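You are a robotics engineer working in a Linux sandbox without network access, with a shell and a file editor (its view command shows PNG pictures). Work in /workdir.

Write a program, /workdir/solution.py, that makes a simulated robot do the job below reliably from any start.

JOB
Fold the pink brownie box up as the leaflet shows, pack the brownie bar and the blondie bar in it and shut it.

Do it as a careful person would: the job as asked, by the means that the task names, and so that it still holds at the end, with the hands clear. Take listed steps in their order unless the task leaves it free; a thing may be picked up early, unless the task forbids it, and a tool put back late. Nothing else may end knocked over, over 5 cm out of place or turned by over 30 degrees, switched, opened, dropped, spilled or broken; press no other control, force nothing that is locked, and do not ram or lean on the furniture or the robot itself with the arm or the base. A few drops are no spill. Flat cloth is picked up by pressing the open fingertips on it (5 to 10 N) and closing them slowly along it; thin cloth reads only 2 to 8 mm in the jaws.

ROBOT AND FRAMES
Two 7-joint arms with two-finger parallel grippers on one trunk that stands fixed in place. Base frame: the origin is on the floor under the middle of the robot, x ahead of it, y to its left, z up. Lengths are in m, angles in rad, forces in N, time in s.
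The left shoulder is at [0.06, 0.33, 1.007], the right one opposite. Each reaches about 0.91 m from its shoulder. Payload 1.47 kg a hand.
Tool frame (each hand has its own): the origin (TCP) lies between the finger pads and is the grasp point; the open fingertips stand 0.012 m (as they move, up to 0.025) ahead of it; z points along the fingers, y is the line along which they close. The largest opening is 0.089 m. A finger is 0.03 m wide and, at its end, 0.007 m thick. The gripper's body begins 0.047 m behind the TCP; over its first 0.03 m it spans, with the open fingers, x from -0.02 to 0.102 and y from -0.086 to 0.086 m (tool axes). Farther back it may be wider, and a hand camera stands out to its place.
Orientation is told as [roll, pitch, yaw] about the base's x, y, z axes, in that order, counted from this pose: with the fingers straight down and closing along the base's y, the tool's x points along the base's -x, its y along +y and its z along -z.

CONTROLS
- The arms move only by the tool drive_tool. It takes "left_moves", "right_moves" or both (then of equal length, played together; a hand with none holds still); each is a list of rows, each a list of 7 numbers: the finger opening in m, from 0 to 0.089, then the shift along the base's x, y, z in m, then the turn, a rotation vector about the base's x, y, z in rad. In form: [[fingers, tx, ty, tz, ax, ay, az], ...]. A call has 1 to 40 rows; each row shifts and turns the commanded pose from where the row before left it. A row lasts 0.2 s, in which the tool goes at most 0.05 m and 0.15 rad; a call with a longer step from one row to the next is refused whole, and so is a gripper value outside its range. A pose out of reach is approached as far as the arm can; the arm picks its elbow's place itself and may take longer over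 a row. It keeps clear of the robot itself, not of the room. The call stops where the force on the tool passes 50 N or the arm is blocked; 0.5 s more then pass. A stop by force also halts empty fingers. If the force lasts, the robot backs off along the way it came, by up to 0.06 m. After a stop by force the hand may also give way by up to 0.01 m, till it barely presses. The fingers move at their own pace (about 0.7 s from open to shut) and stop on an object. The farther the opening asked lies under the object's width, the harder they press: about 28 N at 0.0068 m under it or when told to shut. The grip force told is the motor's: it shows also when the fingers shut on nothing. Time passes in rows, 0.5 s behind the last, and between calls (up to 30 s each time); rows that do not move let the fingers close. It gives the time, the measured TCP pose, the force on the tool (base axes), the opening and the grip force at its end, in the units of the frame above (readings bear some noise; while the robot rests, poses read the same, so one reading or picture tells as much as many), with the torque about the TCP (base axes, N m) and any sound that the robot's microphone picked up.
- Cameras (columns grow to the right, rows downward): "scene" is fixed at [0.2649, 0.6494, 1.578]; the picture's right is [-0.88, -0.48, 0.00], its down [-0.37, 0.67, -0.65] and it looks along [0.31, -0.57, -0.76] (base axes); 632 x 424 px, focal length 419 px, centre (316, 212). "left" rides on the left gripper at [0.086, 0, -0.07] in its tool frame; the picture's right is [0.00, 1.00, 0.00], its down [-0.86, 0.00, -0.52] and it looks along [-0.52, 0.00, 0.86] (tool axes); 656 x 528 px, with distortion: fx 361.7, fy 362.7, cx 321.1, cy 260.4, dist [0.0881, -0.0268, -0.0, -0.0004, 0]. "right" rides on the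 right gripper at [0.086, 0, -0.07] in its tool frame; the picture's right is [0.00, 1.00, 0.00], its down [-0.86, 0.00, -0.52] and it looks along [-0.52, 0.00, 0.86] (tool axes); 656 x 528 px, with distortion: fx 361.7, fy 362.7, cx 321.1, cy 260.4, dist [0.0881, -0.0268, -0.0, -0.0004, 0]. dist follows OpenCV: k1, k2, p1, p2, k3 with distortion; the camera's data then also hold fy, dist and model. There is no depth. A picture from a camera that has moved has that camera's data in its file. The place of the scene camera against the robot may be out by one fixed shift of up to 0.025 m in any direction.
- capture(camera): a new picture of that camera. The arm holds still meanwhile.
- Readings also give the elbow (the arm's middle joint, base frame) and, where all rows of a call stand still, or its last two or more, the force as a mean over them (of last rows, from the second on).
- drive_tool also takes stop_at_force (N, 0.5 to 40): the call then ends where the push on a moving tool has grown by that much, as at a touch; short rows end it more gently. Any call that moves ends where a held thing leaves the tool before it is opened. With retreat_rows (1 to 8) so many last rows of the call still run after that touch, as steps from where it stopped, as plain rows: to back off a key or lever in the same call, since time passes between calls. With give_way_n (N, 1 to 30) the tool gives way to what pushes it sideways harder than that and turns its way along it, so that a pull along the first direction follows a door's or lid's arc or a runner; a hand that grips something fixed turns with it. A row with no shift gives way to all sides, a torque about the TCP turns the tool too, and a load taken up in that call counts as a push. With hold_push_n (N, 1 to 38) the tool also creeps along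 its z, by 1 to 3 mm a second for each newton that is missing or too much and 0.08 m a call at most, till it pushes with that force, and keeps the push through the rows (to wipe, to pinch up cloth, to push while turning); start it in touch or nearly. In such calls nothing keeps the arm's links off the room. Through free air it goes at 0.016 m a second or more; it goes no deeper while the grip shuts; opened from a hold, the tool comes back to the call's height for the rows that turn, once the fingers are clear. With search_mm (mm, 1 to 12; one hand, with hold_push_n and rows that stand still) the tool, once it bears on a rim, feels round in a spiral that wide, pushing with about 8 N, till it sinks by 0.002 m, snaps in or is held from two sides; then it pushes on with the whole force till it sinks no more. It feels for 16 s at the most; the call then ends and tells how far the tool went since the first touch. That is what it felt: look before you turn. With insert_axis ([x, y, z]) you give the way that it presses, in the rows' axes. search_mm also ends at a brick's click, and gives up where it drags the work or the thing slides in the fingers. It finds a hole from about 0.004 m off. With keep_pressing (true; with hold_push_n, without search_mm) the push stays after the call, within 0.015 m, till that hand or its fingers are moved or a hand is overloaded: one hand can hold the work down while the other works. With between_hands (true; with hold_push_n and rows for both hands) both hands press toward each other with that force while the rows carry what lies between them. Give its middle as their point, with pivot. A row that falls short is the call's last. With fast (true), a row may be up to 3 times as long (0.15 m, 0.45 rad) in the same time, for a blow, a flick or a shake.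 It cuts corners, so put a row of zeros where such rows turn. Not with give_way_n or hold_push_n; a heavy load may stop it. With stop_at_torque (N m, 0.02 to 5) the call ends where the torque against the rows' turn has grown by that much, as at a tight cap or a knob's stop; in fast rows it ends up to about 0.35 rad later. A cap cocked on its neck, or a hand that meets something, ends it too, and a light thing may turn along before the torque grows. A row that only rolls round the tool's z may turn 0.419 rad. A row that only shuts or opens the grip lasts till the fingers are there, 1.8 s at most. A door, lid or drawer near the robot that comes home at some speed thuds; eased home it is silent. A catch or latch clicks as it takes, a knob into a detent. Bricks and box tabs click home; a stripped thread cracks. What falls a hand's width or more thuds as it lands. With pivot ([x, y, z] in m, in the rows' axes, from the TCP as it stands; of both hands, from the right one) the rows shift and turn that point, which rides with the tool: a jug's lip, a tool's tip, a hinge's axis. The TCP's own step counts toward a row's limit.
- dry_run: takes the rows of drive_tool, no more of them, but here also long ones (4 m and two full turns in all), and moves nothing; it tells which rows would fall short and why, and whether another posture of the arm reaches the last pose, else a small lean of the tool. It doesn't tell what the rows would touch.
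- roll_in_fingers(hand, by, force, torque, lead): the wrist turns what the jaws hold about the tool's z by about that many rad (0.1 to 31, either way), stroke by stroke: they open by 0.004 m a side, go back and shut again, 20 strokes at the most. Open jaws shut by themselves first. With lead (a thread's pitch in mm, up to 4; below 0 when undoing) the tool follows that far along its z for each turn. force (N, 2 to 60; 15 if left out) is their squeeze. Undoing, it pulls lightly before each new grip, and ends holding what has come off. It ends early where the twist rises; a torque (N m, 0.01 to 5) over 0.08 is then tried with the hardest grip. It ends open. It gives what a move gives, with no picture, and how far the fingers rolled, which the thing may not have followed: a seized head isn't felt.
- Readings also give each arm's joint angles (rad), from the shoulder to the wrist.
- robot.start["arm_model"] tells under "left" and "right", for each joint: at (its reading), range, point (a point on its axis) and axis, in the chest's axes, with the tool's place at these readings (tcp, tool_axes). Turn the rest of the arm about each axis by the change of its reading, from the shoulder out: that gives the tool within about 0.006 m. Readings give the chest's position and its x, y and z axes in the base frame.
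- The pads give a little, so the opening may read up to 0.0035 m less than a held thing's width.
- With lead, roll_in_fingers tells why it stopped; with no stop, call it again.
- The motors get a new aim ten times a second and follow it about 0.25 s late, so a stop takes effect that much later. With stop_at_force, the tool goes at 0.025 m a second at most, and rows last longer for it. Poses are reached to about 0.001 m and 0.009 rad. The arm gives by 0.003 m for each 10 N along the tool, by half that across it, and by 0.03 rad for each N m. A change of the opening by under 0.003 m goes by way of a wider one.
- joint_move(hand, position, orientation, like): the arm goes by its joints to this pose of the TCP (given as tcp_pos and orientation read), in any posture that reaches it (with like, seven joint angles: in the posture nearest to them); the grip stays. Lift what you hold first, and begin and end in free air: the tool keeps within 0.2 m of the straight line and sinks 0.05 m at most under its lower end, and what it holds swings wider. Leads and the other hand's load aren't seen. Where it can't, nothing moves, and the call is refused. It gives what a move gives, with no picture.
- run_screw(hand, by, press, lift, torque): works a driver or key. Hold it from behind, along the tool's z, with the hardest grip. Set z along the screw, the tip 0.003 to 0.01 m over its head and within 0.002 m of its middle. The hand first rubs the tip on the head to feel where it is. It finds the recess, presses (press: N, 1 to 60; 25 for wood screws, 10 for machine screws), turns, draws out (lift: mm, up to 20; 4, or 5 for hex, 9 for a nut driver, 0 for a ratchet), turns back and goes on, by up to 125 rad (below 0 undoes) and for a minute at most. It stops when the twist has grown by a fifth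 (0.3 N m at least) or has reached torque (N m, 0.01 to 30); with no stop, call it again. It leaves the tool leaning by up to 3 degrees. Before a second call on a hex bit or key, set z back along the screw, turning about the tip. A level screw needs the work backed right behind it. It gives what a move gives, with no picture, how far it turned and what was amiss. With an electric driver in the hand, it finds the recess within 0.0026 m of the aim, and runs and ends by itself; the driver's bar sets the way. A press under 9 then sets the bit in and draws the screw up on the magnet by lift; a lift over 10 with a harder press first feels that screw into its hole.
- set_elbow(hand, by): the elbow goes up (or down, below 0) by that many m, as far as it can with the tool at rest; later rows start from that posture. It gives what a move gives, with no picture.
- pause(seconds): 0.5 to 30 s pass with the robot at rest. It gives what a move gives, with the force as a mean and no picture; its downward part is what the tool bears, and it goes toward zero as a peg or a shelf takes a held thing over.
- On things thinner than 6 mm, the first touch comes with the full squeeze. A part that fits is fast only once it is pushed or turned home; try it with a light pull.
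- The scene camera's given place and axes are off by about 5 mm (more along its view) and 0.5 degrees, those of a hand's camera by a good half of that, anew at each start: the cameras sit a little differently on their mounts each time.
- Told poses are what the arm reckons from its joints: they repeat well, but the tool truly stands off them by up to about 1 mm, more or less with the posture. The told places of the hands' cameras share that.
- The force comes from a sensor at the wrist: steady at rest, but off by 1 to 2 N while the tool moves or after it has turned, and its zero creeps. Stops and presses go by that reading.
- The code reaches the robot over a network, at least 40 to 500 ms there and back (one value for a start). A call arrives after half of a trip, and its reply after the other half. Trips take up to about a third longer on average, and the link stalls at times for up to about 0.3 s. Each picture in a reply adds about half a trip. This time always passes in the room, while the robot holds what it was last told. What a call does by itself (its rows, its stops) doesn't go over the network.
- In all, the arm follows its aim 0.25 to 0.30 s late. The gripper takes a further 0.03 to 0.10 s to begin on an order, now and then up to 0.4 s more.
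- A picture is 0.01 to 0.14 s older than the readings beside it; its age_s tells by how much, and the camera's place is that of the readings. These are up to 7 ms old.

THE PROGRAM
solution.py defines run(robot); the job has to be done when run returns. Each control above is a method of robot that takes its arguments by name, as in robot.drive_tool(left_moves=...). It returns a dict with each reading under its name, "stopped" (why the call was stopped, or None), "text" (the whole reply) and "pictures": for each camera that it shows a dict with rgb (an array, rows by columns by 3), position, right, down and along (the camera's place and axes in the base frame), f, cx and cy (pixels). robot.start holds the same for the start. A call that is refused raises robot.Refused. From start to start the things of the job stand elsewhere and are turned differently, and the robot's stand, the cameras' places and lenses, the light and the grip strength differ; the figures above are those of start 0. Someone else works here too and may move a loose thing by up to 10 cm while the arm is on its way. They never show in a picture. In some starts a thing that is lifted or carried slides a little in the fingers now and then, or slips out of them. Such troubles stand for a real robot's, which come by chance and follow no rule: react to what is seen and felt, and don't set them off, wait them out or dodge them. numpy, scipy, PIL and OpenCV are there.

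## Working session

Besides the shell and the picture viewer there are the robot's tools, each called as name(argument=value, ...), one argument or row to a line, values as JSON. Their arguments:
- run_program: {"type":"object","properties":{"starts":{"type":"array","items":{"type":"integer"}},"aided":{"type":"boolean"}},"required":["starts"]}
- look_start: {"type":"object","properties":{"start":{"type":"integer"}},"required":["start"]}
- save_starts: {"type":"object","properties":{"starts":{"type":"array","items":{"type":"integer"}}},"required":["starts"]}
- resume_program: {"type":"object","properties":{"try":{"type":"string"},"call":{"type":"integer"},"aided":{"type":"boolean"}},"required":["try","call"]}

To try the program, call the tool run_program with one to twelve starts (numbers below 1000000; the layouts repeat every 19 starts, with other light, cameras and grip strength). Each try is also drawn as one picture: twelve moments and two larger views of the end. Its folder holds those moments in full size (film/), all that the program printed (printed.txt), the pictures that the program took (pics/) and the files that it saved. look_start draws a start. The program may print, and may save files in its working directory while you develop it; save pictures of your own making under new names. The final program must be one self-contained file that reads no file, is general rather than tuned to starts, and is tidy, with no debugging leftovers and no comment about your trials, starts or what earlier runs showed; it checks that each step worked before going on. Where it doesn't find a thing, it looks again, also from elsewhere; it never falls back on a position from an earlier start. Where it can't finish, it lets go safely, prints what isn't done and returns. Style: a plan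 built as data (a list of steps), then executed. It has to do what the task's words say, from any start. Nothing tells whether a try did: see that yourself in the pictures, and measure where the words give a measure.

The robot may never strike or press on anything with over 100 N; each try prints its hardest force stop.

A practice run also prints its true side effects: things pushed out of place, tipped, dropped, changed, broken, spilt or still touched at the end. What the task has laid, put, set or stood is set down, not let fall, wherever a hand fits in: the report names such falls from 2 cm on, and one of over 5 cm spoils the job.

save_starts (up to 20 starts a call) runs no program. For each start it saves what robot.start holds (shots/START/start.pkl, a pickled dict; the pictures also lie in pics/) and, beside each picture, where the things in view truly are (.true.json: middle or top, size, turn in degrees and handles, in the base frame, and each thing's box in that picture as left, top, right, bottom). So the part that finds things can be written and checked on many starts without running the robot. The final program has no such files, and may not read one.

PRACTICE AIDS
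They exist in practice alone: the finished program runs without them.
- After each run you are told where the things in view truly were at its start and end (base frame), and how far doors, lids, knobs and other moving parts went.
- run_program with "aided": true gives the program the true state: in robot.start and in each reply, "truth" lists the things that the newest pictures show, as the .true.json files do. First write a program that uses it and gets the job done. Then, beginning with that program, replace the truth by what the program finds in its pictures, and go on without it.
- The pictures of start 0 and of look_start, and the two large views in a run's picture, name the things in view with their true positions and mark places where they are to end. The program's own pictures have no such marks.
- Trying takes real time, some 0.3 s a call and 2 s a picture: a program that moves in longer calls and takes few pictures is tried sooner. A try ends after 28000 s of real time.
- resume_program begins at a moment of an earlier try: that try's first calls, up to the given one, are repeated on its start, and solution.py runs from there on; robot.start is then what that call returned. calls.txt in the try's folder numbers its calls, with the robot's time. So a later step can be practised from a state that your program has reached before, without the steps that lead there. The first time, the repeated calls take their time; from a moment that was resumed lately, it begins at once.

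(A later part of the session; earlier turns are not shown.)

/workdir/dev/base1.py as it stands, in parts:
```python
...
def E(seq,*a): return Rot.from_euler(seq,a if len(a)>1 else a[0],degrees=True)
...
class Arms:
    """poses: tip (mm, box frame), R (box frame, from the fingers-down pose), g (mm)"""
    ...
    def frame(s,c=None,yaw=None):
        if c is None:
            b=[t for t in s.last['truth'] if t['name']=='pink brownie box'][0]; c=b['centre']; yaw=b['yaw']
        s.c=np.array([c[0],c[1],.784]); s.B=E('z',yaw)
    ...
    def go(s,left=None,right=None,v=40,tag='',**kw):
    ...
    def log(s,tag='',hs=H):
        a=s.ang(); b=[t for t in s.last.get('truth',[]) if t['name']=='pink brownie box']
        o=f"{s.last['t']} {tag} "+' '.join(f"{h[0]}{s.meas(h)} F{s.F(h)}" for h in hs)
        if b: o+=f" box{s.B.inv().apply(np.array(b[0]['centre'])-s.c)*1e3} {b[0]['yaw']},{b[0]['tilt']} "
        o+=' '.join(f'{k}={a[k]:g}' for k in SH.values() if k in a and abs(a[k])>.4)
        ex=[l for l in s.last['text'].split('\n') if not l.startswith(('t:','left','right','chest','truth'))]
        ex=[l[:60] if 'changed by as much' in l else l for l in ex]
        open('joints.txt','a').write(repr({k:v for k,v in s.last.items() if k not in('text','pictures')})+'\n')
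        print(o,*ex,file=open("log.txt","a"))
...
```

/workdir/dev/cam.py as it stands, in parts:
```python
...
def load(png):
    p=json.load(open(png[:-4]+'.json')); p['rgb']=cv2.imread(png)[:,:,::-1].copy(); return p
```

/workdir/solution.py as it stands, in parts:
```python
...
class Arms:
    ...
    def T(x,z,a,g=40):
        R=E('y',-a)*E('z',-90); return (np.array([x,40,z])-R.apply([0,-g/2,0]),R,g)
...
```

View /workdir/m.png

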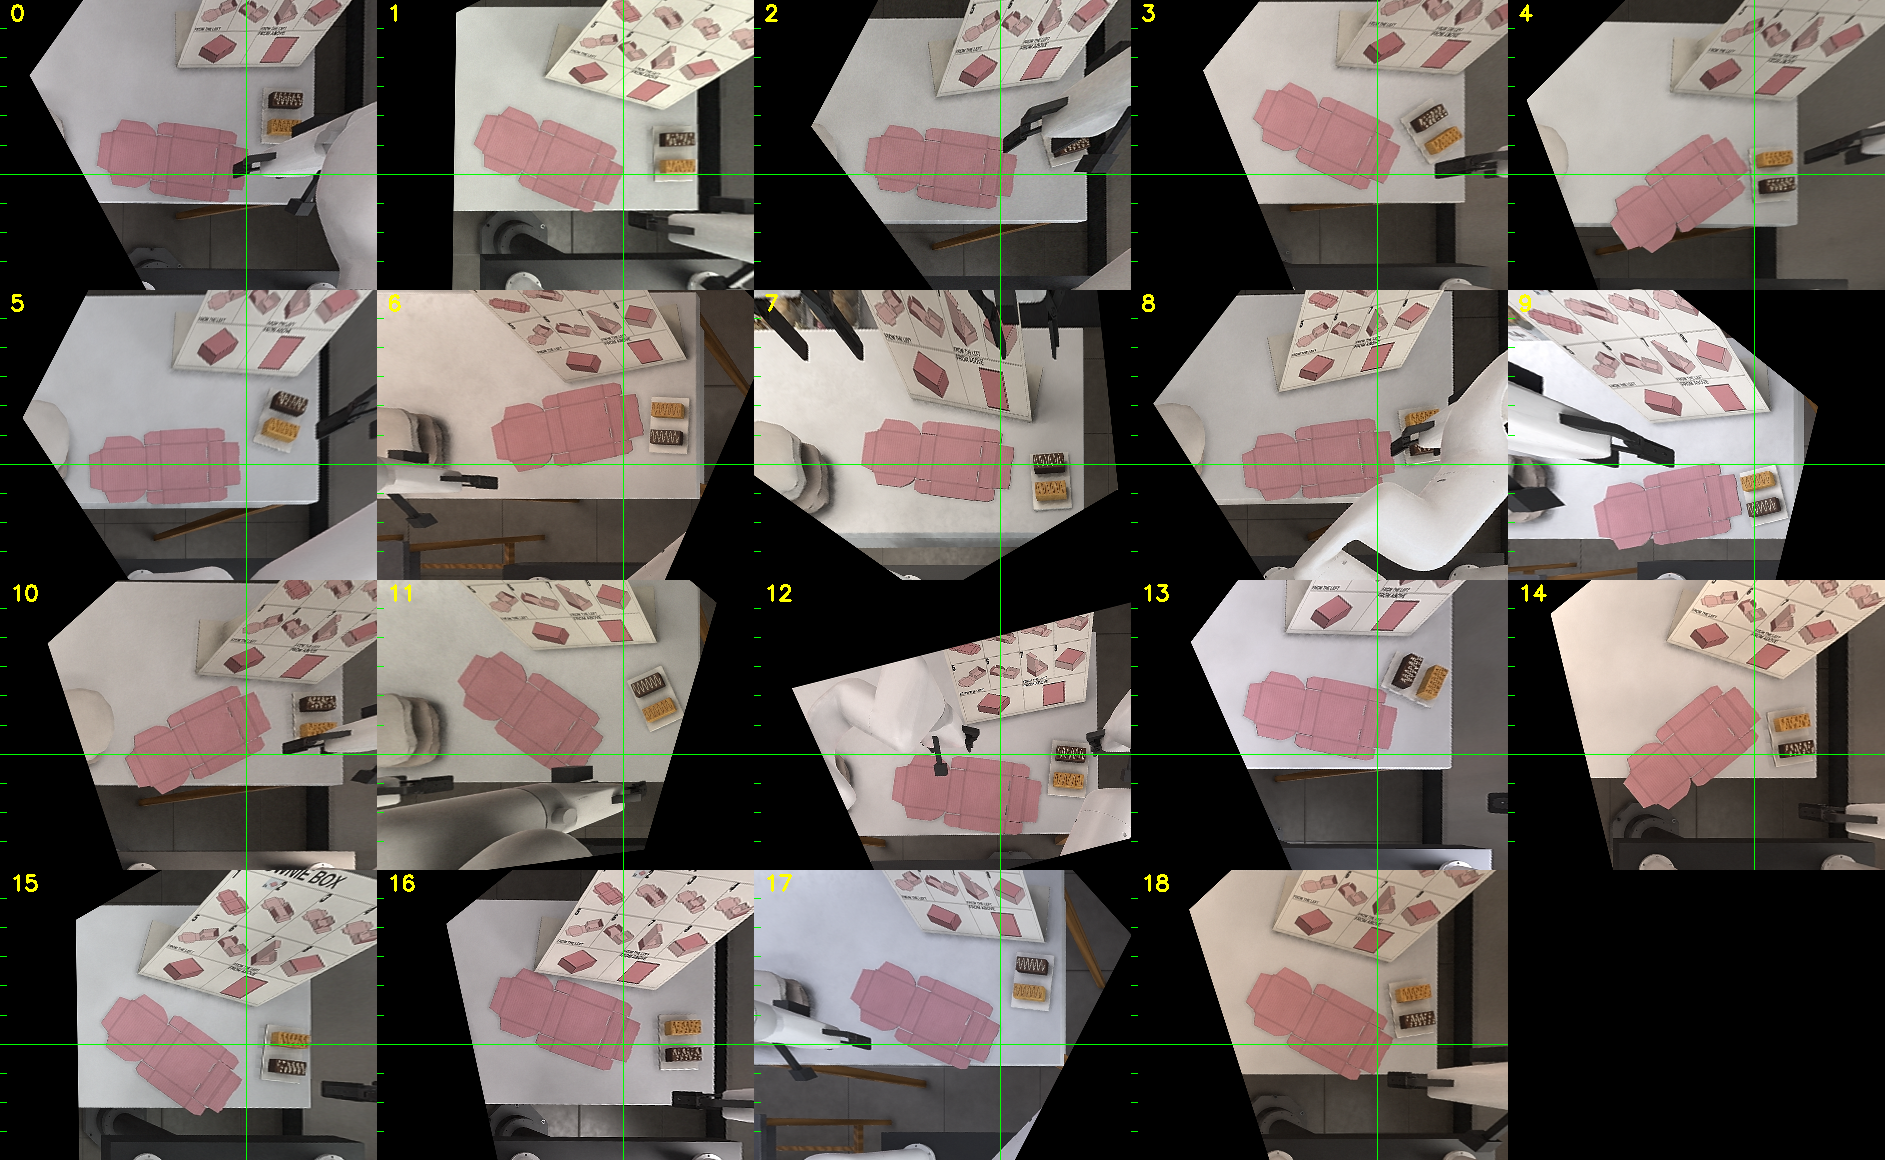

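```bash
cd /workdir
cat > dev/kin.py <<'E'
import numpy as np, pickle
from scipy.spatial.transform import Rotation as Rot
class Kin:
    def __init__(s,start,h):
        m=start['arm_model'][h]; o=np.array(start['chest position'])
        s.q0=np.array(m['at']); s.P=np.array(m['point'])+o; s.A=np.array(m['axis']); s.A/=np.linalg.norm(s.A,axis=1)[:,None]
        s.t=np.array(m['tcp'])+o; s.T=np.array(m['tool_axes']).T; s.lim=np.array(m['range'])
    def fk(s,q):
        R=np.eye(3); t=np.zeros(3); P=[];A=[]
        for p,a,Rj in zip(s.P,s.A,Rot.from_rotvec(s.A*(np.array(q)-s.q0)[:,None]).as_matrix()):
            P.append(R@p+t); A.append(R@a); t=t+R@(p-Rj@p); R=R@Rj
        return R@s.t+t,R@s.T,np.array(P),np.array(A)
    def jac(s,q):
        t,R,P,A=s.fk(q); return np.r_[np.cross(A,t-P).T,A.T]
E
python3 - <<'E'
s=open('dev/base1.py').read()
s=s.replace("repr({k:v for k,v in s.last.items() if k not in('text','pictures')})","repr({**{k:v for k,v in s.last.items() if k not in('text','pictures','arm_model')},'tag':tag,'cmd':{h:(s.p[h].tolist(),s.R[h].as_rotvec().tolist()) for h in H}})")
open('dev/base1.py','w').write(s)
E
cat dev/base1.py > solution.py; cat >> solution.py <<'E'
def run(robot):
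    A=Arms(robot,(0.491,0.127),-7.9)
    RL=E('x',-10)*E('z',270); RR=E('x',25)
    A.go(left=[((-50,160,200),E('z',90),0),(None,E('z',180)),(None,E('z',270)),((0,205,30),RL)],right=[((0,-158,30),RR,0)])
    A.go(left=[((0,205,8),)],right=[((0,-158,8),)],tag='zero')
    for d in ((0,0,0),(0,0,-5),(-4,0,-5),(-4,4,-5),(0,-4,-5),(0,0,8)):
        A.go(left=[(np.array([0,205,0])+d,),(None,),(None,)],right=[(np.array([0,-158,0])+d,)],v=4,tag='cal')
    r=robot.dry_run(left_moves=[[0,0,0,0,0,0,0]]); print(r)
    r=robot.dry_run(left_moves=[[0,0,-.02,0.002,0,0,0]]*18); print(r['text'])
    A.go(left=[((0,205,1),),((-90,205,1),None,None,8),(None,)],right=[((0,-158,1),),((-40,-158,1),None,None,8*40/90)],v=4,tag='drag')
    A.go(left=[((-90,205,30),)],right=[((-40,-158,30),)],v=10,tag='up')
E
```

```text
(no output)
```

run_program(
  starts=[7],
  aided=true,
)

```text
start 7: the program ran to its end; ended at 23 s after 12 calls; force stops 0; side effects: none; picture: runs/014_start7/film.png
truly, at the start (base frame, m): pink brownie box middle [0.491, 0.127, 0.785], turned -8.0 degrees; brownie bar middle [0.466, -0.186, 0.8], turned 94.0 degrees; pink brownie box inside top [0.492, 0.129, 0.787], turned -8.0 degrees; blondie bar middle [0.376, -0.192, 0.8], turned 94.0 degrees; serving slab middle [0.421, -0.189, 0.787], turned 94.0 degrees; pink brownie box left side middle [0.392, 0.14, 0.785], turned to -0.0 degrees (shut 90.0, open 0.0); pink brownie box left front ear middle [0.377, 0.034, 0.785], turned to -0.0 degrees (shut 90.0, open 0.0); pink brownie box left back ear middle [0.406, 0.245, 0.785], turned to 0.0 degrees (shut 90.0, open 0.0); pink brownie box inner wall middle [0.47, -0.032, 0.785], turned to 0.0 degrees (shut 90.0, open 0.0); pink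 brownie box front wall middle [0.477, 0.022, 0.785], turned to -0.0 degrees (shut 90.0, open 0.0); pink brownie box wall top middle [0.474, -0.005, 0.785], turned to -0.0 degrees (shut 90.0, open 0.0); pink brownie box back wall middle [0.506, 0.232, 0.785], turned to -0.0 degrees (shut 90.0, open 0.0); pink brownie box left lid wing middle [0.43, 0.346, 0.785], turned to 0.0 degrees (shut 90.0, open 0.0); pink brownie box right side middle [0.591, 0.113, 0.785], turned to -0.0 degrees (shut 90.0, open 0.0); pink brownie box right front ear middle [0.577, 0.007, 0.785], turned to -0.0 degrees (shut 90.0, open 0.0); pink brownie box lid middle [0.519, 0.331, 0.785], turned to 0.0 degrees (shut 90.0, open 0.0)
truly, at the end (base frame, m): pink brownie box middle [0.452, 0.136, 0.785], turned -5.0 degrees; brownie bar middle [0.466, -0.186, 0.8], turned 94.0 degrees; pink brownie box inside top [0.452, 0.137, 0.787], turned -5.0 degrees; blondie bar middle [0.376, -0.192, 0.8], turned 94.0 degrees; pink brownie box inner wall middle [0.439, -0.024, 0.785], turned to 0.1 degrees (shut 90.0, open 0.0); pink brownie box wall top middle [0.441, 0.003, 0.785], turned to -0.1 degrees (shut 90.0, open 0.0); pink brownie box lid middle [0.469, 0.341, 0.785], turned to 0.0 degrees (shut 90.0, open 0.0); pink brownie box left lid wing middle [0.379, 0.352, 0.785], turned to 0.1 degrees (shut 90.0, open 0.0); pink brownie box front wall middle [0.443, 0.03, 0.785], turned to -0.0 degrees (shut 90.0, open 0.0); pink brownie box lid flap middle [0.477, 0.437, 0.785], turned to 0.1 degrees (shut 90.0, open 0.0); pink brownie box left front ear middle [0.343, 0.037, 0.785], turned to 0.0 degrees (shut 90.0, open 0.0); pink brownie box back wall middle [0.461, 0.241, 0.785], turned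 to -0.0 degrees (shut 90.0, open 0.0); pink brownie box left back ear middle [0.36, 0.249, 0.785], turned to 0.0 degrees (shut 90.0, open 0.0); pink brownie box right front ear middle [0.543, 0.02, 0.785], turned to 0.0 degrees (shut 90.0, open 0.0); pink brownie box right lid wing middle [0.559, 0.337, 0.785], turned to 0.1 degrees (shut 90.0, open 0.0); serving slab middle [0.421, -0.189, 0.787], turned 94.0 degrees
truly, parts that move: pink brownie box left side turns from 90 (shut) to 0 (open) degrees: -0 at the start, -0 to -0 on the way, -0 at the end; pink brownie box left front ear turns from 90 (shut) to 0 (open) degrees: -0 at the start, -0 to -0 on the way, 0 at the end; pink brownie box left back ear turns from 90 (shut) to 0 (open) degrees: 0 at the start, 0 to 0 on the way, 0 at the end; pink brownie box inner wall turns from 90 (shut) to 0 (open) degrees: 0 at the start, 0 to 0.2 on the way, 0.1 at the end; pink brownie box front wall turns from 90 (shut) to 0 (open) degrees: -0 at the start, -0 to -0 on the way, -0 at the end; pink brownie box wall top turns from 90 (shut) to 0 (open) degrees: -0 at the start, -0.1 to -0 on the way, -0.1 at the end; pink brownie box back wall turns from 90 (shut) to 0 (open) degrees: -0 at the start, -0.1 to -0 on the way, -0 at the end; pink brownie box left lid wing turns from 90 (shut) to 0 (open) degrees: 0 at the start, 0 to 0.1 on the way, 0.1 at the end
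'turns', 'axis': [-0.99, 0.14, 0.0], 'pivot': [0.473, -0.008, 0.785], 'now': 0.1, 'shut_open': [90.0, 0.0]}, {'name': 'pink brownie box lid', 'centre': [0.52, 0.331, 0.785], 'moves': 'turns', 'axis': [0.99, -0.14, 0.0], 'pivot': [0.51, 0.255, 0.785], 'now': -0.0, 'shut_open': [90.0, 0.0]}, {'name': 'pink brownie box wall top', 'centre': [0.474, -0.005, 0.785], 'moves': 'turns', 'axis': [-0.99, 0.14, 0.0], 'pivot': [0.474, -0.002, 0.785], 'now': -0.1, 'shut_open': [90.0, 0.0]}, {'name': 'pink brownie box front wall', 'centre': [0.478, 0.022, 0.785], 'moves': 'turns', 'axis': [-0.99, 0.14, 0.0], 'pivot': [0.481, 0.046, 0.785], 'now': 0.0, 'shut_open': [90.0, 0.0]}, {'name': 'pink brownie box left lid wing', 'centre': [0.431, 0.346, 0.785], 'handles': [[0.419, 0.359, 0.785]], 'moves': 'turns', 'axis': [0.14, 0.99, 0.0], 'pivot': [0.449, 0.341, 0.785], 'now': 0.1, 'shut_open': [90.0, 0.0]}, {'name': 'pink brownie box right lid wing', 'centre': [0.61, 0.322, 0.785], 'handles': [[0.625, 0.331, 0.785]], 'moves': 'turns', 'axis': [-0.14, -0.99, 0.0], 'pivot': [0.592, 0.321, 0.785], 'now': 0.1, 'shut_open': [90.0, 0.0]}, {'name': 'pink brownie box lid flap', 'centre': [0.533, 0.426, 0.785], 'handles': [[0.535, 0.438, 0.785]], 'moves': 'turns', 'axis': [0.99, -0.14, 0.0], 'pivot': [0.531, 0.407, 0.785], 'now': 0.1, 'shut_open': [90.0, 0.0]}, {'name': 'pink brownie box back wall', 'centre': [0.506, 0.231, 0.785], 'moves': 'turns', 'axis': [0.99, -0.14, 0.0], 'pivot': [0.503, 0.208, 0.785], 'now': 0.0, 'shut_open': [90.0, 0.0]}, {'name': 'pink brownie box left front ear', 'centre': [0.378, 0.034, 0.785], 'handles': [[0.384, 0.01, 0.785]], 'moves': 'turns', 'axis': [-0.99, 0.14, 0.0], 'pivot': [0.381, 0.063, 0.785], 'now': 0.0, 'shut_open': [90.0, 0.0]}, {'name': 'pink brownie box right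 front ear', 'centre': [0.577, 0.007, 0.785], 'handles': [[0.57, -0.015, 0.785]], 'moves': 'turns', 'axis': [-0.99, 0.14, 0.0], 'pivot': [0.582, 0.035, 0.785], 'now': 0.0, 'shut_open': [90.0, 0.0]}, {'name': 'pink brownie box left back ear', 'centre': [0.407, 0.245, 0.785], 'handles': [[0.419, 0.264, 0.785]], 'moves': 'turns', 'axis': [0.99, -0.14, 0.0], 'pivot': [0.402, 0.218, 0.785], 'now': 0.0, 'shut_open': [90.0, 0.0]}, {'name': 'pink brownie box right back ear', 'centre': [0.606, 0.217, 0.785], 'handles': [[0.605, 0.238, 0.785]], 'moves': 'turns', 'axis': [0.99, -0.14, 0.0], 'pivot': [0.603, 0.19, 0.785], 'now': 0.0, 'shut_open': [90.0, 0.0]}], 'pictures': {}}
every row is in reach
```

```bash
cd /workdir; cat $(ls -d runs/* | tail -1)/log.txt
```

```text
8.7  l[ -0.1 204.6  30. ] F[-4.8 -2.3  0. ] r[  -0.  -158.5   29.8] F[-0.1 -0.1 -0.1] box[0. 0. 1.] -8.0,0 
9.5 zero l[  0.  205.7   8.1] F[-4.8 -2.5  0.1] r[  -0.9 -158.4    7.8] F[ 0.2  0.2 -0.1] box[0. 0. 1.] -8.0,0 
10.9 cal l[  0.5 205.4   4.9] F[-8.  -2.7  9.5] r[  -0.3 -158.5    3.3] F[-2.  -2.3  7.8] box[1.  0.1 1. ] -8.0,0 
12.4 cal l[  0.9 205.5   4.7] F[-12.4  -3.3  19.5] r[  -0.2 -158.4    2.4] F[-5.  -6.  18.3] box[1.  0.1 1. ] -8.0,0 
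13.6 cal l[  0.8 205.4   4.7] F[-5.1 -3.6 16.1] r[  -0.2 -158.4    2.5] F[ 0.8 -5.4 16.8] box[1.  0.1 1. ] -8.0,0 
14.9 cal l[  1.1 206.9   4.7] F[-5.5 -8.  16.3] r[  -0.  -156.5    2.5] F[-0.2 -9.2 18.3] box[0.9 1.1 1. ] -8.0,0 
16.5 cal l[  1.5 206.6   4.3] F[-13.2   2.5  19.4] r[   0.  -156.6    2.6] F[-3.   3.6 15.5] box[0.9 1.1 1. ] -8.0,0 
18.4 cal l[  0.  205.1   7.5] F[-4.8 -2.6 -0.3] r[   0.1 -158.1    7.8] F[0.2 0.  0. ] box[1.  0.1 1. ] -8.0,0 
22.2 drag l[-86.  205.4   4.8] F[-2.5 -2.4  7.1] r[ -37.4 -157.1    3.2] F[ 2.5 -0.4  5.3] box[-38.7   2.7   1. ] -5.0,0 
23.4 up l[-90.3 204.9  29.8] F[-4.9 -2.6 -0.6] r[ -40.9 -157.6   29.5] F[-0.1 -0.   0. ] box[-39.9   3.6   1. ] -5.0,0 
```

```bash
cd /workdir; cat dev/base1.py > solution.py; cat >> solution.py <<'E'
def run(robot):
    A=Arms(robot,(0.491,0.127),-7.9)
    x=0
    for R,g,z,dx,v in ((E('z',90),0,-4,-40,5),(E('z',90),0,1,40,5),(E('z',90),70,-4,-40,5),(E('x',15)*E('z',90),0,-2,40,5),(E('y',20)*E('z',90),0,-3,-40,5),(E('y',45)*E('z',90),0,-2,40,5)):
        A.frame()
        A.go(left=[((0,0,20),R,g)],tag='zero')
        A.go(left=[((0,0,z),None,None,6),((dx,0,z),)],v=v,tag='drag')
        A.go(left=[((dx,0,20),)],v=12)
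    A.frame()
    A.go(left=[((-90,-170,20),E('z',90),0)],tag='zero')
    A.go(left=[((-90,-170,-6),),((-110,-170,-6),)],v=5,tag='table')
    A.go(left=[((-110,-170,20),)])
E
```

```text
(no output)
```

run_program(
  starts=[7],
  aided=true,
)

```text
start 7: the program ran to its end; ended at 39 s after 21 calls; force stops 0; side effects: none; picture: runs/015_start7/film.png
truly, at the start (base frame, m): pink brownie box middle [0.491, 0.127, 0.785], turned -8.0 degrees; brownie bar middle [0.466, -0.186, 0.8], turned 94.0 degrees; pink brownie box inside top [0.492, 0.129, 0.787], turned -8.0 degrees; blondie bar middle [0.376, -0.192, 0.8], turned 94.0 degrees; serving slab middle [0.421, -0.189, 0.787], turned 94.0 degrees; pink brownie box left side middle [0.392, 0.14, 0.785], turned to -0.0 degrees (shut 90.0, open 0.0); pink brownie box left front ear middle [0.377, 0.034, 0.785], turned to -0.0 degrees (shut 90.0, open 0.0); pink brownie box left back ear middle [0.406, 0.245, 0.785], turned to 0.0 degrees (shut 90.0, open 0.0); pink brownie box inner wall middle [0.47, -0.032, 0.785], turned to 0.0 degrees (shut 90.0, open 0.0); pink brownie box front wall middle [0.477, 0.022, 0.785], turned to -0.0 degrees (shut 90.0, open 0.0); pink brownie box wall top middle [0.474, -0.005, 0.785], turned to -0.0 degrees (shut 90.0, open 0.0); pink brownie box back wall middle [0.506, 0.232, 0.785], turned to -0.0 degrees (shut 90.0, open 0.0); pink brownie box left lid wing middle [0.43, 0.346, 0.785], turned to 0.0 degrees (shut 90.0, open 0.0); pink brownie box right side middle [0.591, 0.113, 0.785], turned to -0.0 degrees (shut 90.0, open 0.0); pink brownie box right front ear middle [0.577, 0.007, 0.785], turned to -0.0 degrees (shut 90.0, open 0.0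); pink brownie box lid middle [0.519, 0.331, 0.785], turned to 0.0 degrees (shut 90.0, open 0.0)
truly, at the end (base frame, m): pink brownie box middle [0.501, 0.117, 0.785], turned -8.0 degrees; brownie bar middle [0.466, -0.186, 0.8], turned 94.0 degrees; pink brownie box inside top [0.501, 0.118, 0.787], turned -8.0 degrees; blondie bar middle [0.376, -0.192, 0.8], turned 94.0 degrees; pink brownie box left front ear middle [0.386, 0.025, 0.785], turned to 0.2 degrees (shut 90.0, open 0.0); pink brownie box inner wall middle [0.478, -0.042, 0.785], turned to -0.0 degrees (shut 90.0, open 0.0); pink brownie box wall top middle [0.481, -0.015, 0.785], turned to 0.0 degrees (shut 90.0, open 0.0); pink brownie box front wall middle [0.485, 0.012, 0.785], turned to 0.1 degrees (shut 90.0, open 0.0); serving slab middle [0.421, -0.189, 0.787], turned 94.0 degrees; pink brownie box left side middle [0.401, 0.131, 0.785], turned to 0.4 degrees (shut 90.0, open 0.0); pink brownie box right front ear middle [0.585, -0.004, 0.785], turned to 0.2 degrees (shut 90.0, open 0.0); pink brownie box right side middle [0.601, 0.102, 0.785], turned to 0.5 degrees (shut 90.0, open 0.0); pink brownie box left back ear middle [0.417, 0.235, 0.785], turned to 0.4 degrees (shut 90.0, open 0.0); pink brownie box back wall middle [0.516, 0.221, 0.785], turned to 0.0 degrees (shut 90.0, open 0.0); pink brownie box right back ear middle [0.616, 0.206, 0.785], turned to 0.4 degrees (shut 90.0, open 0.0); pink brownie box left lid wing middle [0.442, 0.337, 0.785], turned to 0.1 degrees (shut 90.0, open 0.0)
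truly, parts that move: pink brownie box left side turns from 90 (shut) to 0 (open) degrees: -0 at the start, -0 to 0.4 on the way, 0.4 at the end; pink brownie box left front ear turns from 90 (shut) to 0 (open) degrees: -0 at the start, -0 to 0.2 on the way, 0.2 at the end; pink brownie box left back ear turns from 90 (shut) to 0 (open) degrees: 0 at the start, 0 to 0.4 on the way, 0.4 at the end; pink brownie box inner wall turns from 90 (shut) to 0 (open) degrees: 0 at the start, 0 to 0 on the way, -0 at the end; pink brownie box front wall turns from 90 (shut) to 0 (open) degrees: -0 at the start, -0 to 0.1 on the way, 0.1 at the end; pink brownie box wall top turns from 90 (shut) to 0 (open) degrees: -0 at the start, -0 to -0 on the way, 0 at the end; pink brownie box back wall turns from 90 (shut) to 0 (open) degrees: -0 at the start, -0 to 0.1 on the way, 0 at the end; pink brownie box left lid wing turns from 90 (shut) to 0 (open) degrees: 0 at the start, 0 to 0.1 on the way, 0.1 at the end
```

```bash
cd /workdir; cat $(ls -d runs/* | tail -1)/log.txt | grep -E "zero|drag|table"
```

```text
2.9 zero l[ 0.4  0.2 19.8] F[-4.  -2.2  0. ] box[0. 0. 1.] -8.0,0 
5.9 drag l[-34.6  -0.9   2.6] F[ 0.  -1.7 10. ] box[-23.1  -1.2   1. ] -9.0,0 
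7.8 zero l[-0.3  0.4 20.1] F[-4.2 -2.6 -0.5] box[0. 0. 1.] -9.0,0 
10.8 drag l[38.7 -0.2  2.7] F[-7.3 -2.4  6.8] box[23.5 -1.3  1. ] -8.0,0 
13.3 zero l[-1.   0.6 20.1] F[-4.1 -2.4 -0.1] box[0. 0. 1.] -8.0,0 
16.3 drag l[-35.9  -0.8   2.5] F[-1.  -2.6  7.7] box[-22.2  -0.1   1. ] -9.0,0 
18.4 zero l[-0.7  0.5 19.3] F[-4.1 -2.7 -0.5] box[0. 0. 1.] -9.0,0 
21.5 drag l[39.5 -3.4  5.7] F[-12.3  -3.7  18. ] box[29.6 -1.4  1. ] -8.0,0 
24.1 zero l[-0.7 -0.5 19.9] F[-4.6 -2.1 -0.4] box[0. 0. 1.] -8.0,0 
27.2 drag l[-35.4  -0.3   2.9] F[ 0.2 -1.4 10.4] box[-27.2  -0.8   1. ] -9.0,0 
29.8 zero l[-0.9  0.1 18.6] F[-4.7 -1.1 -0.5] box[0. 0. 1.] -10.0,0 
32.8 drag l[37.8 -2.2  5.9] F[-12.2  -0.9  19.8] box[37.  -2.6  1. ] -8.0,0 RS=0.5
35.9 zero l[ -91.8 -170.2   18.7] F[-4.5 -2.5 -0.1] box[0. 0. 1.] -8.0,0 RS=0.5
38.5 table l[-105.8 -171.2   -0.3] F[ 0.5 -1.9  8.4] box[0. 0. 1.] -8.0,0 RS=0.5
```

```bash
cd /workdir
cat dev/base1.py > solution.py; cat >> solution.py <<'E'
def run(robot):
    A=Arms(robot,(0,0),0)
    c0=np.array([543,181,0.]); y0=39; c1=np.array([565,220,0.])
    def P(f,p): return c0+(c1-c0)*f+E('z',y0*(1-f)).apply(p)
    RL=E('x',-42)*E('z',180); RR=E('x',42)
    a=np.array([50,175,0.]); b=np.array([-20,-158,0.]); Z=np.array([0,0,1.])
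    A.go(left=[(P(0,a+200*Z),E('z',90),0),(None,E('z',179)),(P(0,a+30*Z),RL)],right=[(P(0,b+120*Z),RR,0),(P(0,b+30*Z),)],tag='zero')
    fs=np.linspace(0,1,20)
    A.go(left=[(P(0,a+9*Z),)]+[(P(0,a+5*Z),)]+[(P(f,a+1*Z),) for f in fs],right=[(P(0,b+9*Z),)]+[(P(0,b+5*Z),)]+[(P(f,b+1*Z),) for f in fs],tag='drag')
    A.go(left=[(P(1,a+30*Z),)],right=[(P(1,b+30*Z),)],v=10,tag='up')
E
cat > dev/fitk.py <<'E'
from kin import *
import sys
from scipy.optimize import nnls,least_squares
st=pickle.load(open('../shots/7/start.pkl','rb')); K={h:Kin(st,h) for h in('left','right')}
rows=[]
for f in sys.argv[1:]:
    z={}
    for l in open(f):
        d=eval(l)
        for h in K:
            if 'zero' in d['tag']: z[h]=(np.array(d[h+'_wrist_force']),np.array(d[h+'_ft_torque']))
            if h not in z or 'SYNC' in d['tag']: continue
            F=np.array(d[h+'_wrist_force'])-z[h][0]; T=np.array(d[h+'_ft_torque'])-z[h][1]
            if np.linalg.norm(F)<4: continue
            dp=np.array(d[h+'_tcp_pos'])-d['cmd'][h][0]; dr=(Rot.from_euler('xyz',d[h+'_orientation'])*Rot.from_rotvec(d['cmd'][h][1]).inv()).as_rotvec()
            rows.append((K[h].jac(d[h+'_joint angles']),np.r_[F,T],np.r_[dp,dr]))
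W=np.array([1,1,1,.2,.2,.2])*1e3
A=np.concatenate([W[:,None]*J*(J.T@w) for J,w,d in rows]); b=np.concatenate([W*d for J,w,d in rows])
c,_=nnls(A,b); print('K',1/np.maximum(c,1e-6),'rms',np.std(A@c-b),np.std(b))
np.set_printoptions(precision=1,suppress=True)
for (J,w,d),p in zip(rows,(A@c).reshape(-1,6)): print(w[:3],W*d,p)
E
```

```text
(no output)
```

run_program(
  starts=[14],
  aided=true,
)

```text
start 14: the program ran to its end; ended at 13 s after 3 calls; force stops 0; side effects: none; picture: runs/016_start14/film.png
truly, at the start (base frame, m): pink brownie box middle [0.543, 0.181, 0.785], turned 39.0 degrees; brownie bar middle [0.497, -0.11, 0.8], turned -81.0 degrees; pink brownie box inside top [0.542, 0.182, 0.787], turned 39.0 degrees; blondie bar middle [0.586, -0.095, 0.8], turned -81.0 degrees; pink brownie box left back ear middle [0.399, 0.199, 0.785], turned to 0.0 degrees (shut 90.0, open 0.0); pink brownie box left lid wing middle [0.341, 0.286, 0.785], turned to 0.0 degrees (shut 90.0, open 0.0); serving slab middle [0.541, -0.102, 0.787], turned -81.0 degrees; pink brownie box left side middle [0.465, 0.117, 0.785], turned to 0.0 degrees (shut 90.0, open 0.0); pink brownie box back wall middle [0.477, 0.263, 0.785], turned to -0.0 degrees (shut 90.0, open 0.0); pink brownie box lid middle [0.413, 0.341, 0.785], turned to -0.0 degrees (shut 90.0, open 0.0); pink brownie box left front ear middle [0.533, 0.034, 0.785], turned to -0.0 degrees (shut 90.0, open 0.0); pink brownie box lid flap middle [0.353, 0.415, 0.785], turned to 0.0 degrees (shut 90.0, open 0.0); pink brownie box right lid wing middle [0.481, 0.4, 0.785], turned to 0.0 degrees (shut 90.0, open 0.0); pink brownie box right back ear middle [0.555, 0.326, 0.785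], turned to 0.0 degrees (shut 90.0, open 0.0); pink brownie box right side middle [0.621, 0.245, 0.785], turned to -0.0 degrees (shut 90.0, open 0.0); pink brownie box front wall middle [0.61, 0.099, 0.785], turned to -0.0 degrees (shut 90.0, open 0.0)
truly, at the end (base frame, m): pink brownie box middle [0.565, 0.204, 0.785], turned 13.0 degrees; brownie bar middle [0.497, -0.11, 0.8], turned -81.0 degrees; pink brownie box inside top [0.565, 0.205, 0.787], turned 13.0 degrees; blondie bar middle [0.582, -0.096, 0.8], turned -77.0 degrees; pink brownie box right lid wing middle [0.607, 0.428, 0.785], turned to -0.0 degrees (shut 90.0, open 0.0); pink brownie box inner wall middle [0.601, 0.047, 0.785], turned to 0.2 degrees (shut 90.0, open 0.0); pink brownie box wall top middle [0.595, 0.074, 0.785], turned to -0.2 degrees (shut 90.0, open 0.0); pink brownie box left front ear middle [0.491, 0.077, 0.785], turned to 0.1 degrees (shut 90.0, open 0.0); pink brownie box front wall middle [0.589, 0.101, 0.785], turned to -0.0 degrees (shut 90.0, open 0.0); pink brownie box right back ear middle [0.64, 0.329, 0.785], turned to 0.1 degrees (shut 90.0, open 0.0); pink brownie box lid middle [0.52, 0.405, 0.785], turned to 0.0 degrees (shut 90.0, open 0.0); pink brownie box back wall middle [0.542, 0.307, 0.785], turned to -0.0 degrees (shut 90.0, open 0.0); pink brownie box lid flap middle [0.499, 0.498, 0.785], turned to 0.5 degrees (shut 90.0, open 0.0); serving slab middle [0.541, -0.102, 0.787], turned -81.0 degrees; pink brownie box left side middle [0.467, 0.181, 0.785], turned to 0.0 degrees (shut 90.0, open 0.0); pink brownie box right front ear middle [0.687, 0.121, 0.785], turned to 0.0 degrees (shut 90.0, open 0.0)
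truly, parts that move: pink brownie box left back ear turns from 90 (shut) to 0 (open) degrees: 0 at the start, 0 to 0 on the way, 0 at the end; pink brownie box left lid wing turns from 90 (shut) to 0 (open) degrees: 0 at the start, 0 to 0 on the way, 0 at the end; pink brownie box left side turns from 90 (shut) to 0 (open) degrees: 0 at the start, 0 to 0 on the way, 0 at the end; pink brownie box back wall turns from 90 (shut) to 0 (open) degrees: -0 at the start, -0 to -0 on the way, -0 at the end; pink brownie box lid turns from 90 (shut) to 0 (open) degrees: -0 at the start, -0 to -0 on the way, 0 at the end; pink brownie box left front ear turns from 90 (shut) to 0 (open) degrees: -0 at the start, -0 to 0.1 on the way, 0.1 at the end; pink brownie box lid flap turns from 90 (shut) to 0 (open) degrees: 0 at the start, 0 to 0.5 on the way, 0.5 at the end; pink brownie box right lid wing turns from 90 (shut) to 0 (open) degrees: 0 at the start, 0 to 0 on the way, -0 at the end
```

```bash
cd /workdir; cat $(ls -d runs/* | tail -1)/log.txt; cd dev; python3 fitk.py ../runs/01[456]*/joints.txt
```

```text
6.8 zero l[471.1 348.5  29.8] F[-1.3  0.   1.4] r[626.7  45.6  30.2] F[ 0.1  0.  -0.2] box[543. 181.   1.] 39.0,0 
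11.8 drag l[613.8 396.6   6.4] F[-5.7  1.5 11.4] r[548.5  61.5   5.6] F[ 1.5 -1.1  5.8] box[565. 204.   1.] 13.0,0 FL=0.5
13.1 up l[614.6 394.7  29.7] F[-1.3  0.3  1.6] r[545.4  62.2  30.2] F[-0.2 -0.1 -0.3] box[565. 204.   1.] 13.0,0 FL=0.5
K [1195.12636646  492.75611496  490.65033586 1627.2614456   225.87065413
  232.97847426   22.87704182] rms 1.2172385638742036 3.1068199942585992
[-3.2  0.2  9.4] [ 0.4  0.2  4.9  1.  -1.1  0.5] [ 1.5 -0.   3.5 -0.3 -1.3  0.5]
[-2.5 -2.2  7.9] [-0.4 -0.5  3.2  1.  -0.9  1.2] [ 0.7  0.9  1.6  0.2 -0.8 -0. ]
[-7.6  0.2 19.4] [ 0.7  0.2  9.7  1.7 -1.6  1. ] [ 2.8 -0.1  6.9 -0.7 -2.4  0.9]
[-6.  -5.5 18.4] [-0.3 -0.5  7.3  1.  -1.1  1.4] [ 1.5  2.   3.5  0.3 -1.8 -0.1]
[-0.5 -1.1 16. ] [ 4.3 -0.4  9.7  1.2 -3.9  0.4] [ 5.1 -0.7  7.9 -0.5 -4.1  0.4]
[-0.2 -5.7 16.9] [ 3.5 -1.   7.4  1.1 -2.2  1. ] [ 4.5  0.4  4.3  0.4 -3.4 -0.3]
[-1.5 -5.4 16.2] [ 4.4 -2.8  9.7  0.6 -3.5 -0.5] [ 4.4 -4.   7.6 -1.1 -3.6 -0.8]
[-1.7 -9.3 18.4] [ 3.3 -3.   7.5 -0.3 -2.  -0.4] [ 4.8 -1.1  3.7 -0.1 -3.  -0.9]
[-7.6  6.1 19.3] [ 2.   5.   9.4  2.8 -2.2  2.4] [ 3.4  4.5  7.   0.2 -2.9  2.2]
[-2.7  3.8 15.6] [ 0.6  5.1  7.5  2.1 -2.1  1. ] [ 0.8  6.1  5.3  1.6 -2.5  0.6]
[ 2.3 -0.2  7. ] [ 3.8 -0.3  3.8  1.  -2.1 -0.1] [ 3.3  0.1  3.3  0.  -2.6 -0.2]
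[ 2.2 -0.9  5.4] [ 2.4  0.5  2.2  0.5 -1.9 -0. ] [ 2.5  0.2  1.7  0.4 -1.6 -0.4]
[ 4.1 -0.1 10. ] [ 4.8 -1.5  6.6 -1.5 -3.2 -0.4] [ 5.  -1.6  5.6 -2.1 -3.3  0.1]
[-3.   0.7  7.3] [-1.3  0.1  1.7 -0.5 -0.3  0.7] [ 0.7 -1.   2.6 -0.9 -0.6  0.2]
[ 3.1 -0.6  7.8] [ 3.6 -1.3  6.1 -1.3 -3.7  0.6] [ 4.  -1.7  4.5 -1.9 -2.7  0.1]
[-8.2  0.3 18.5] [-0.9 -3.   7.8 -1.6  0.9 -1. ] [ 0.9 -3.3  6.6 -2.1 -1.1 -1.2]
[ 4.8  0.  10.8] [ 4.3 -0.9  6.  -0.3 -2.2 -0. ] [ 5.1 -0.5  5.9 -1.6 -3.4  0.9]
[-7.4  1.5 20.3] [-2.5 -1.8  7.8 -0.3  0.4 -0.7] [-1.2 -1.9 11.5 -1.3  0.5 -0.4]
[5.  0.  8.5] [ 3.8 -1.7  5.7 -1.  -1.7  0.4] [ 5.2 -1.6  5.8 -2.6 -2.5  0.3]
[-4.4  1.5 10. ] [-1.2  1.7  5.4 -0.8 -0.2 -0.7] [ 1.1  1.2  6.  -0.3 -1.5  0.2]
[ 1.4 -1.1  6. ] [ 3.4 -0.6  4.6  1.  -0.8 -0.6] [ 2.4  0.9  4.1  0.7 -1.7 -0.7]
```

```bash
cd /workdir/dev; python3 - <<'E'
s=open('fitk.py').read()
s=s.replace("np.r_[F,T],np.r_[dp,dr]))","np.r_[F,T],np.r_[dp,dr])); Z.append(K[h].fk(d[h+'_joint angles'])[1][:,2])").replace("rows=[]","rows=[]; Z=[]")
s=s.replace("c,_=nnls","""X=np.concatenate([W[:,None]*np.c_[np.r_[z*(z@w[:3]),0,0,0],np.r_[w[:3]-z*(z@w[:3]),0,0,0],np.r_[0,0,0,w[3:]]] for (J,w,d),z in zip(rows,Z)]); A=np.c_[A,X]
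c,_=nnls""")
s=s.replace("for (J,w,d),p in zip(rows,(A@c).reshape(-1,6)): print(w[:3],W*d,p)","for (J,w,d),p in zip(rows,(A@c).reshape(-1,6)): print((W*d-p)[:3],end='')")
open('fitk.py','w').write(s)
E
python3 fitk.py ../runs/01[456]*/joints.txt
```

```text
K [1754.88247856 1129.57334384  693.23829774  887.68520933 2114.60506813
  607.6968619  2591.64212592 3871.15623594 5185.8531556    33.91517411] rms 0.6282118247330428 3.1068199942585992
[-0.3 -0.1  0.5][-0.5 -0.6  0. ][-0.2 -0.2  0.9][-0.5 -0.6  0. ][ 0.1 -0.   0.6][-0.4  0.  -0.3][0.8 0.5 0.9][-0.4 -0.2 -0.1][0.7 0.5 0.4][-0.1  0.3 -0.4][ 0.5 -0.5 -0.4][-0.2  0.5 -0.7][-0.1 -0.   0.1][-1.4  0.6 -1.7][-0.3  0.3  0.9][-0.5 -0.3 -0.7][-1.  -0.2 -0.7][-1.6 -0.8 -1.8][-1.  -0.1 -0.3][-1.2 -0.2  0.1][ 1.1 -0.7  0.4]
```

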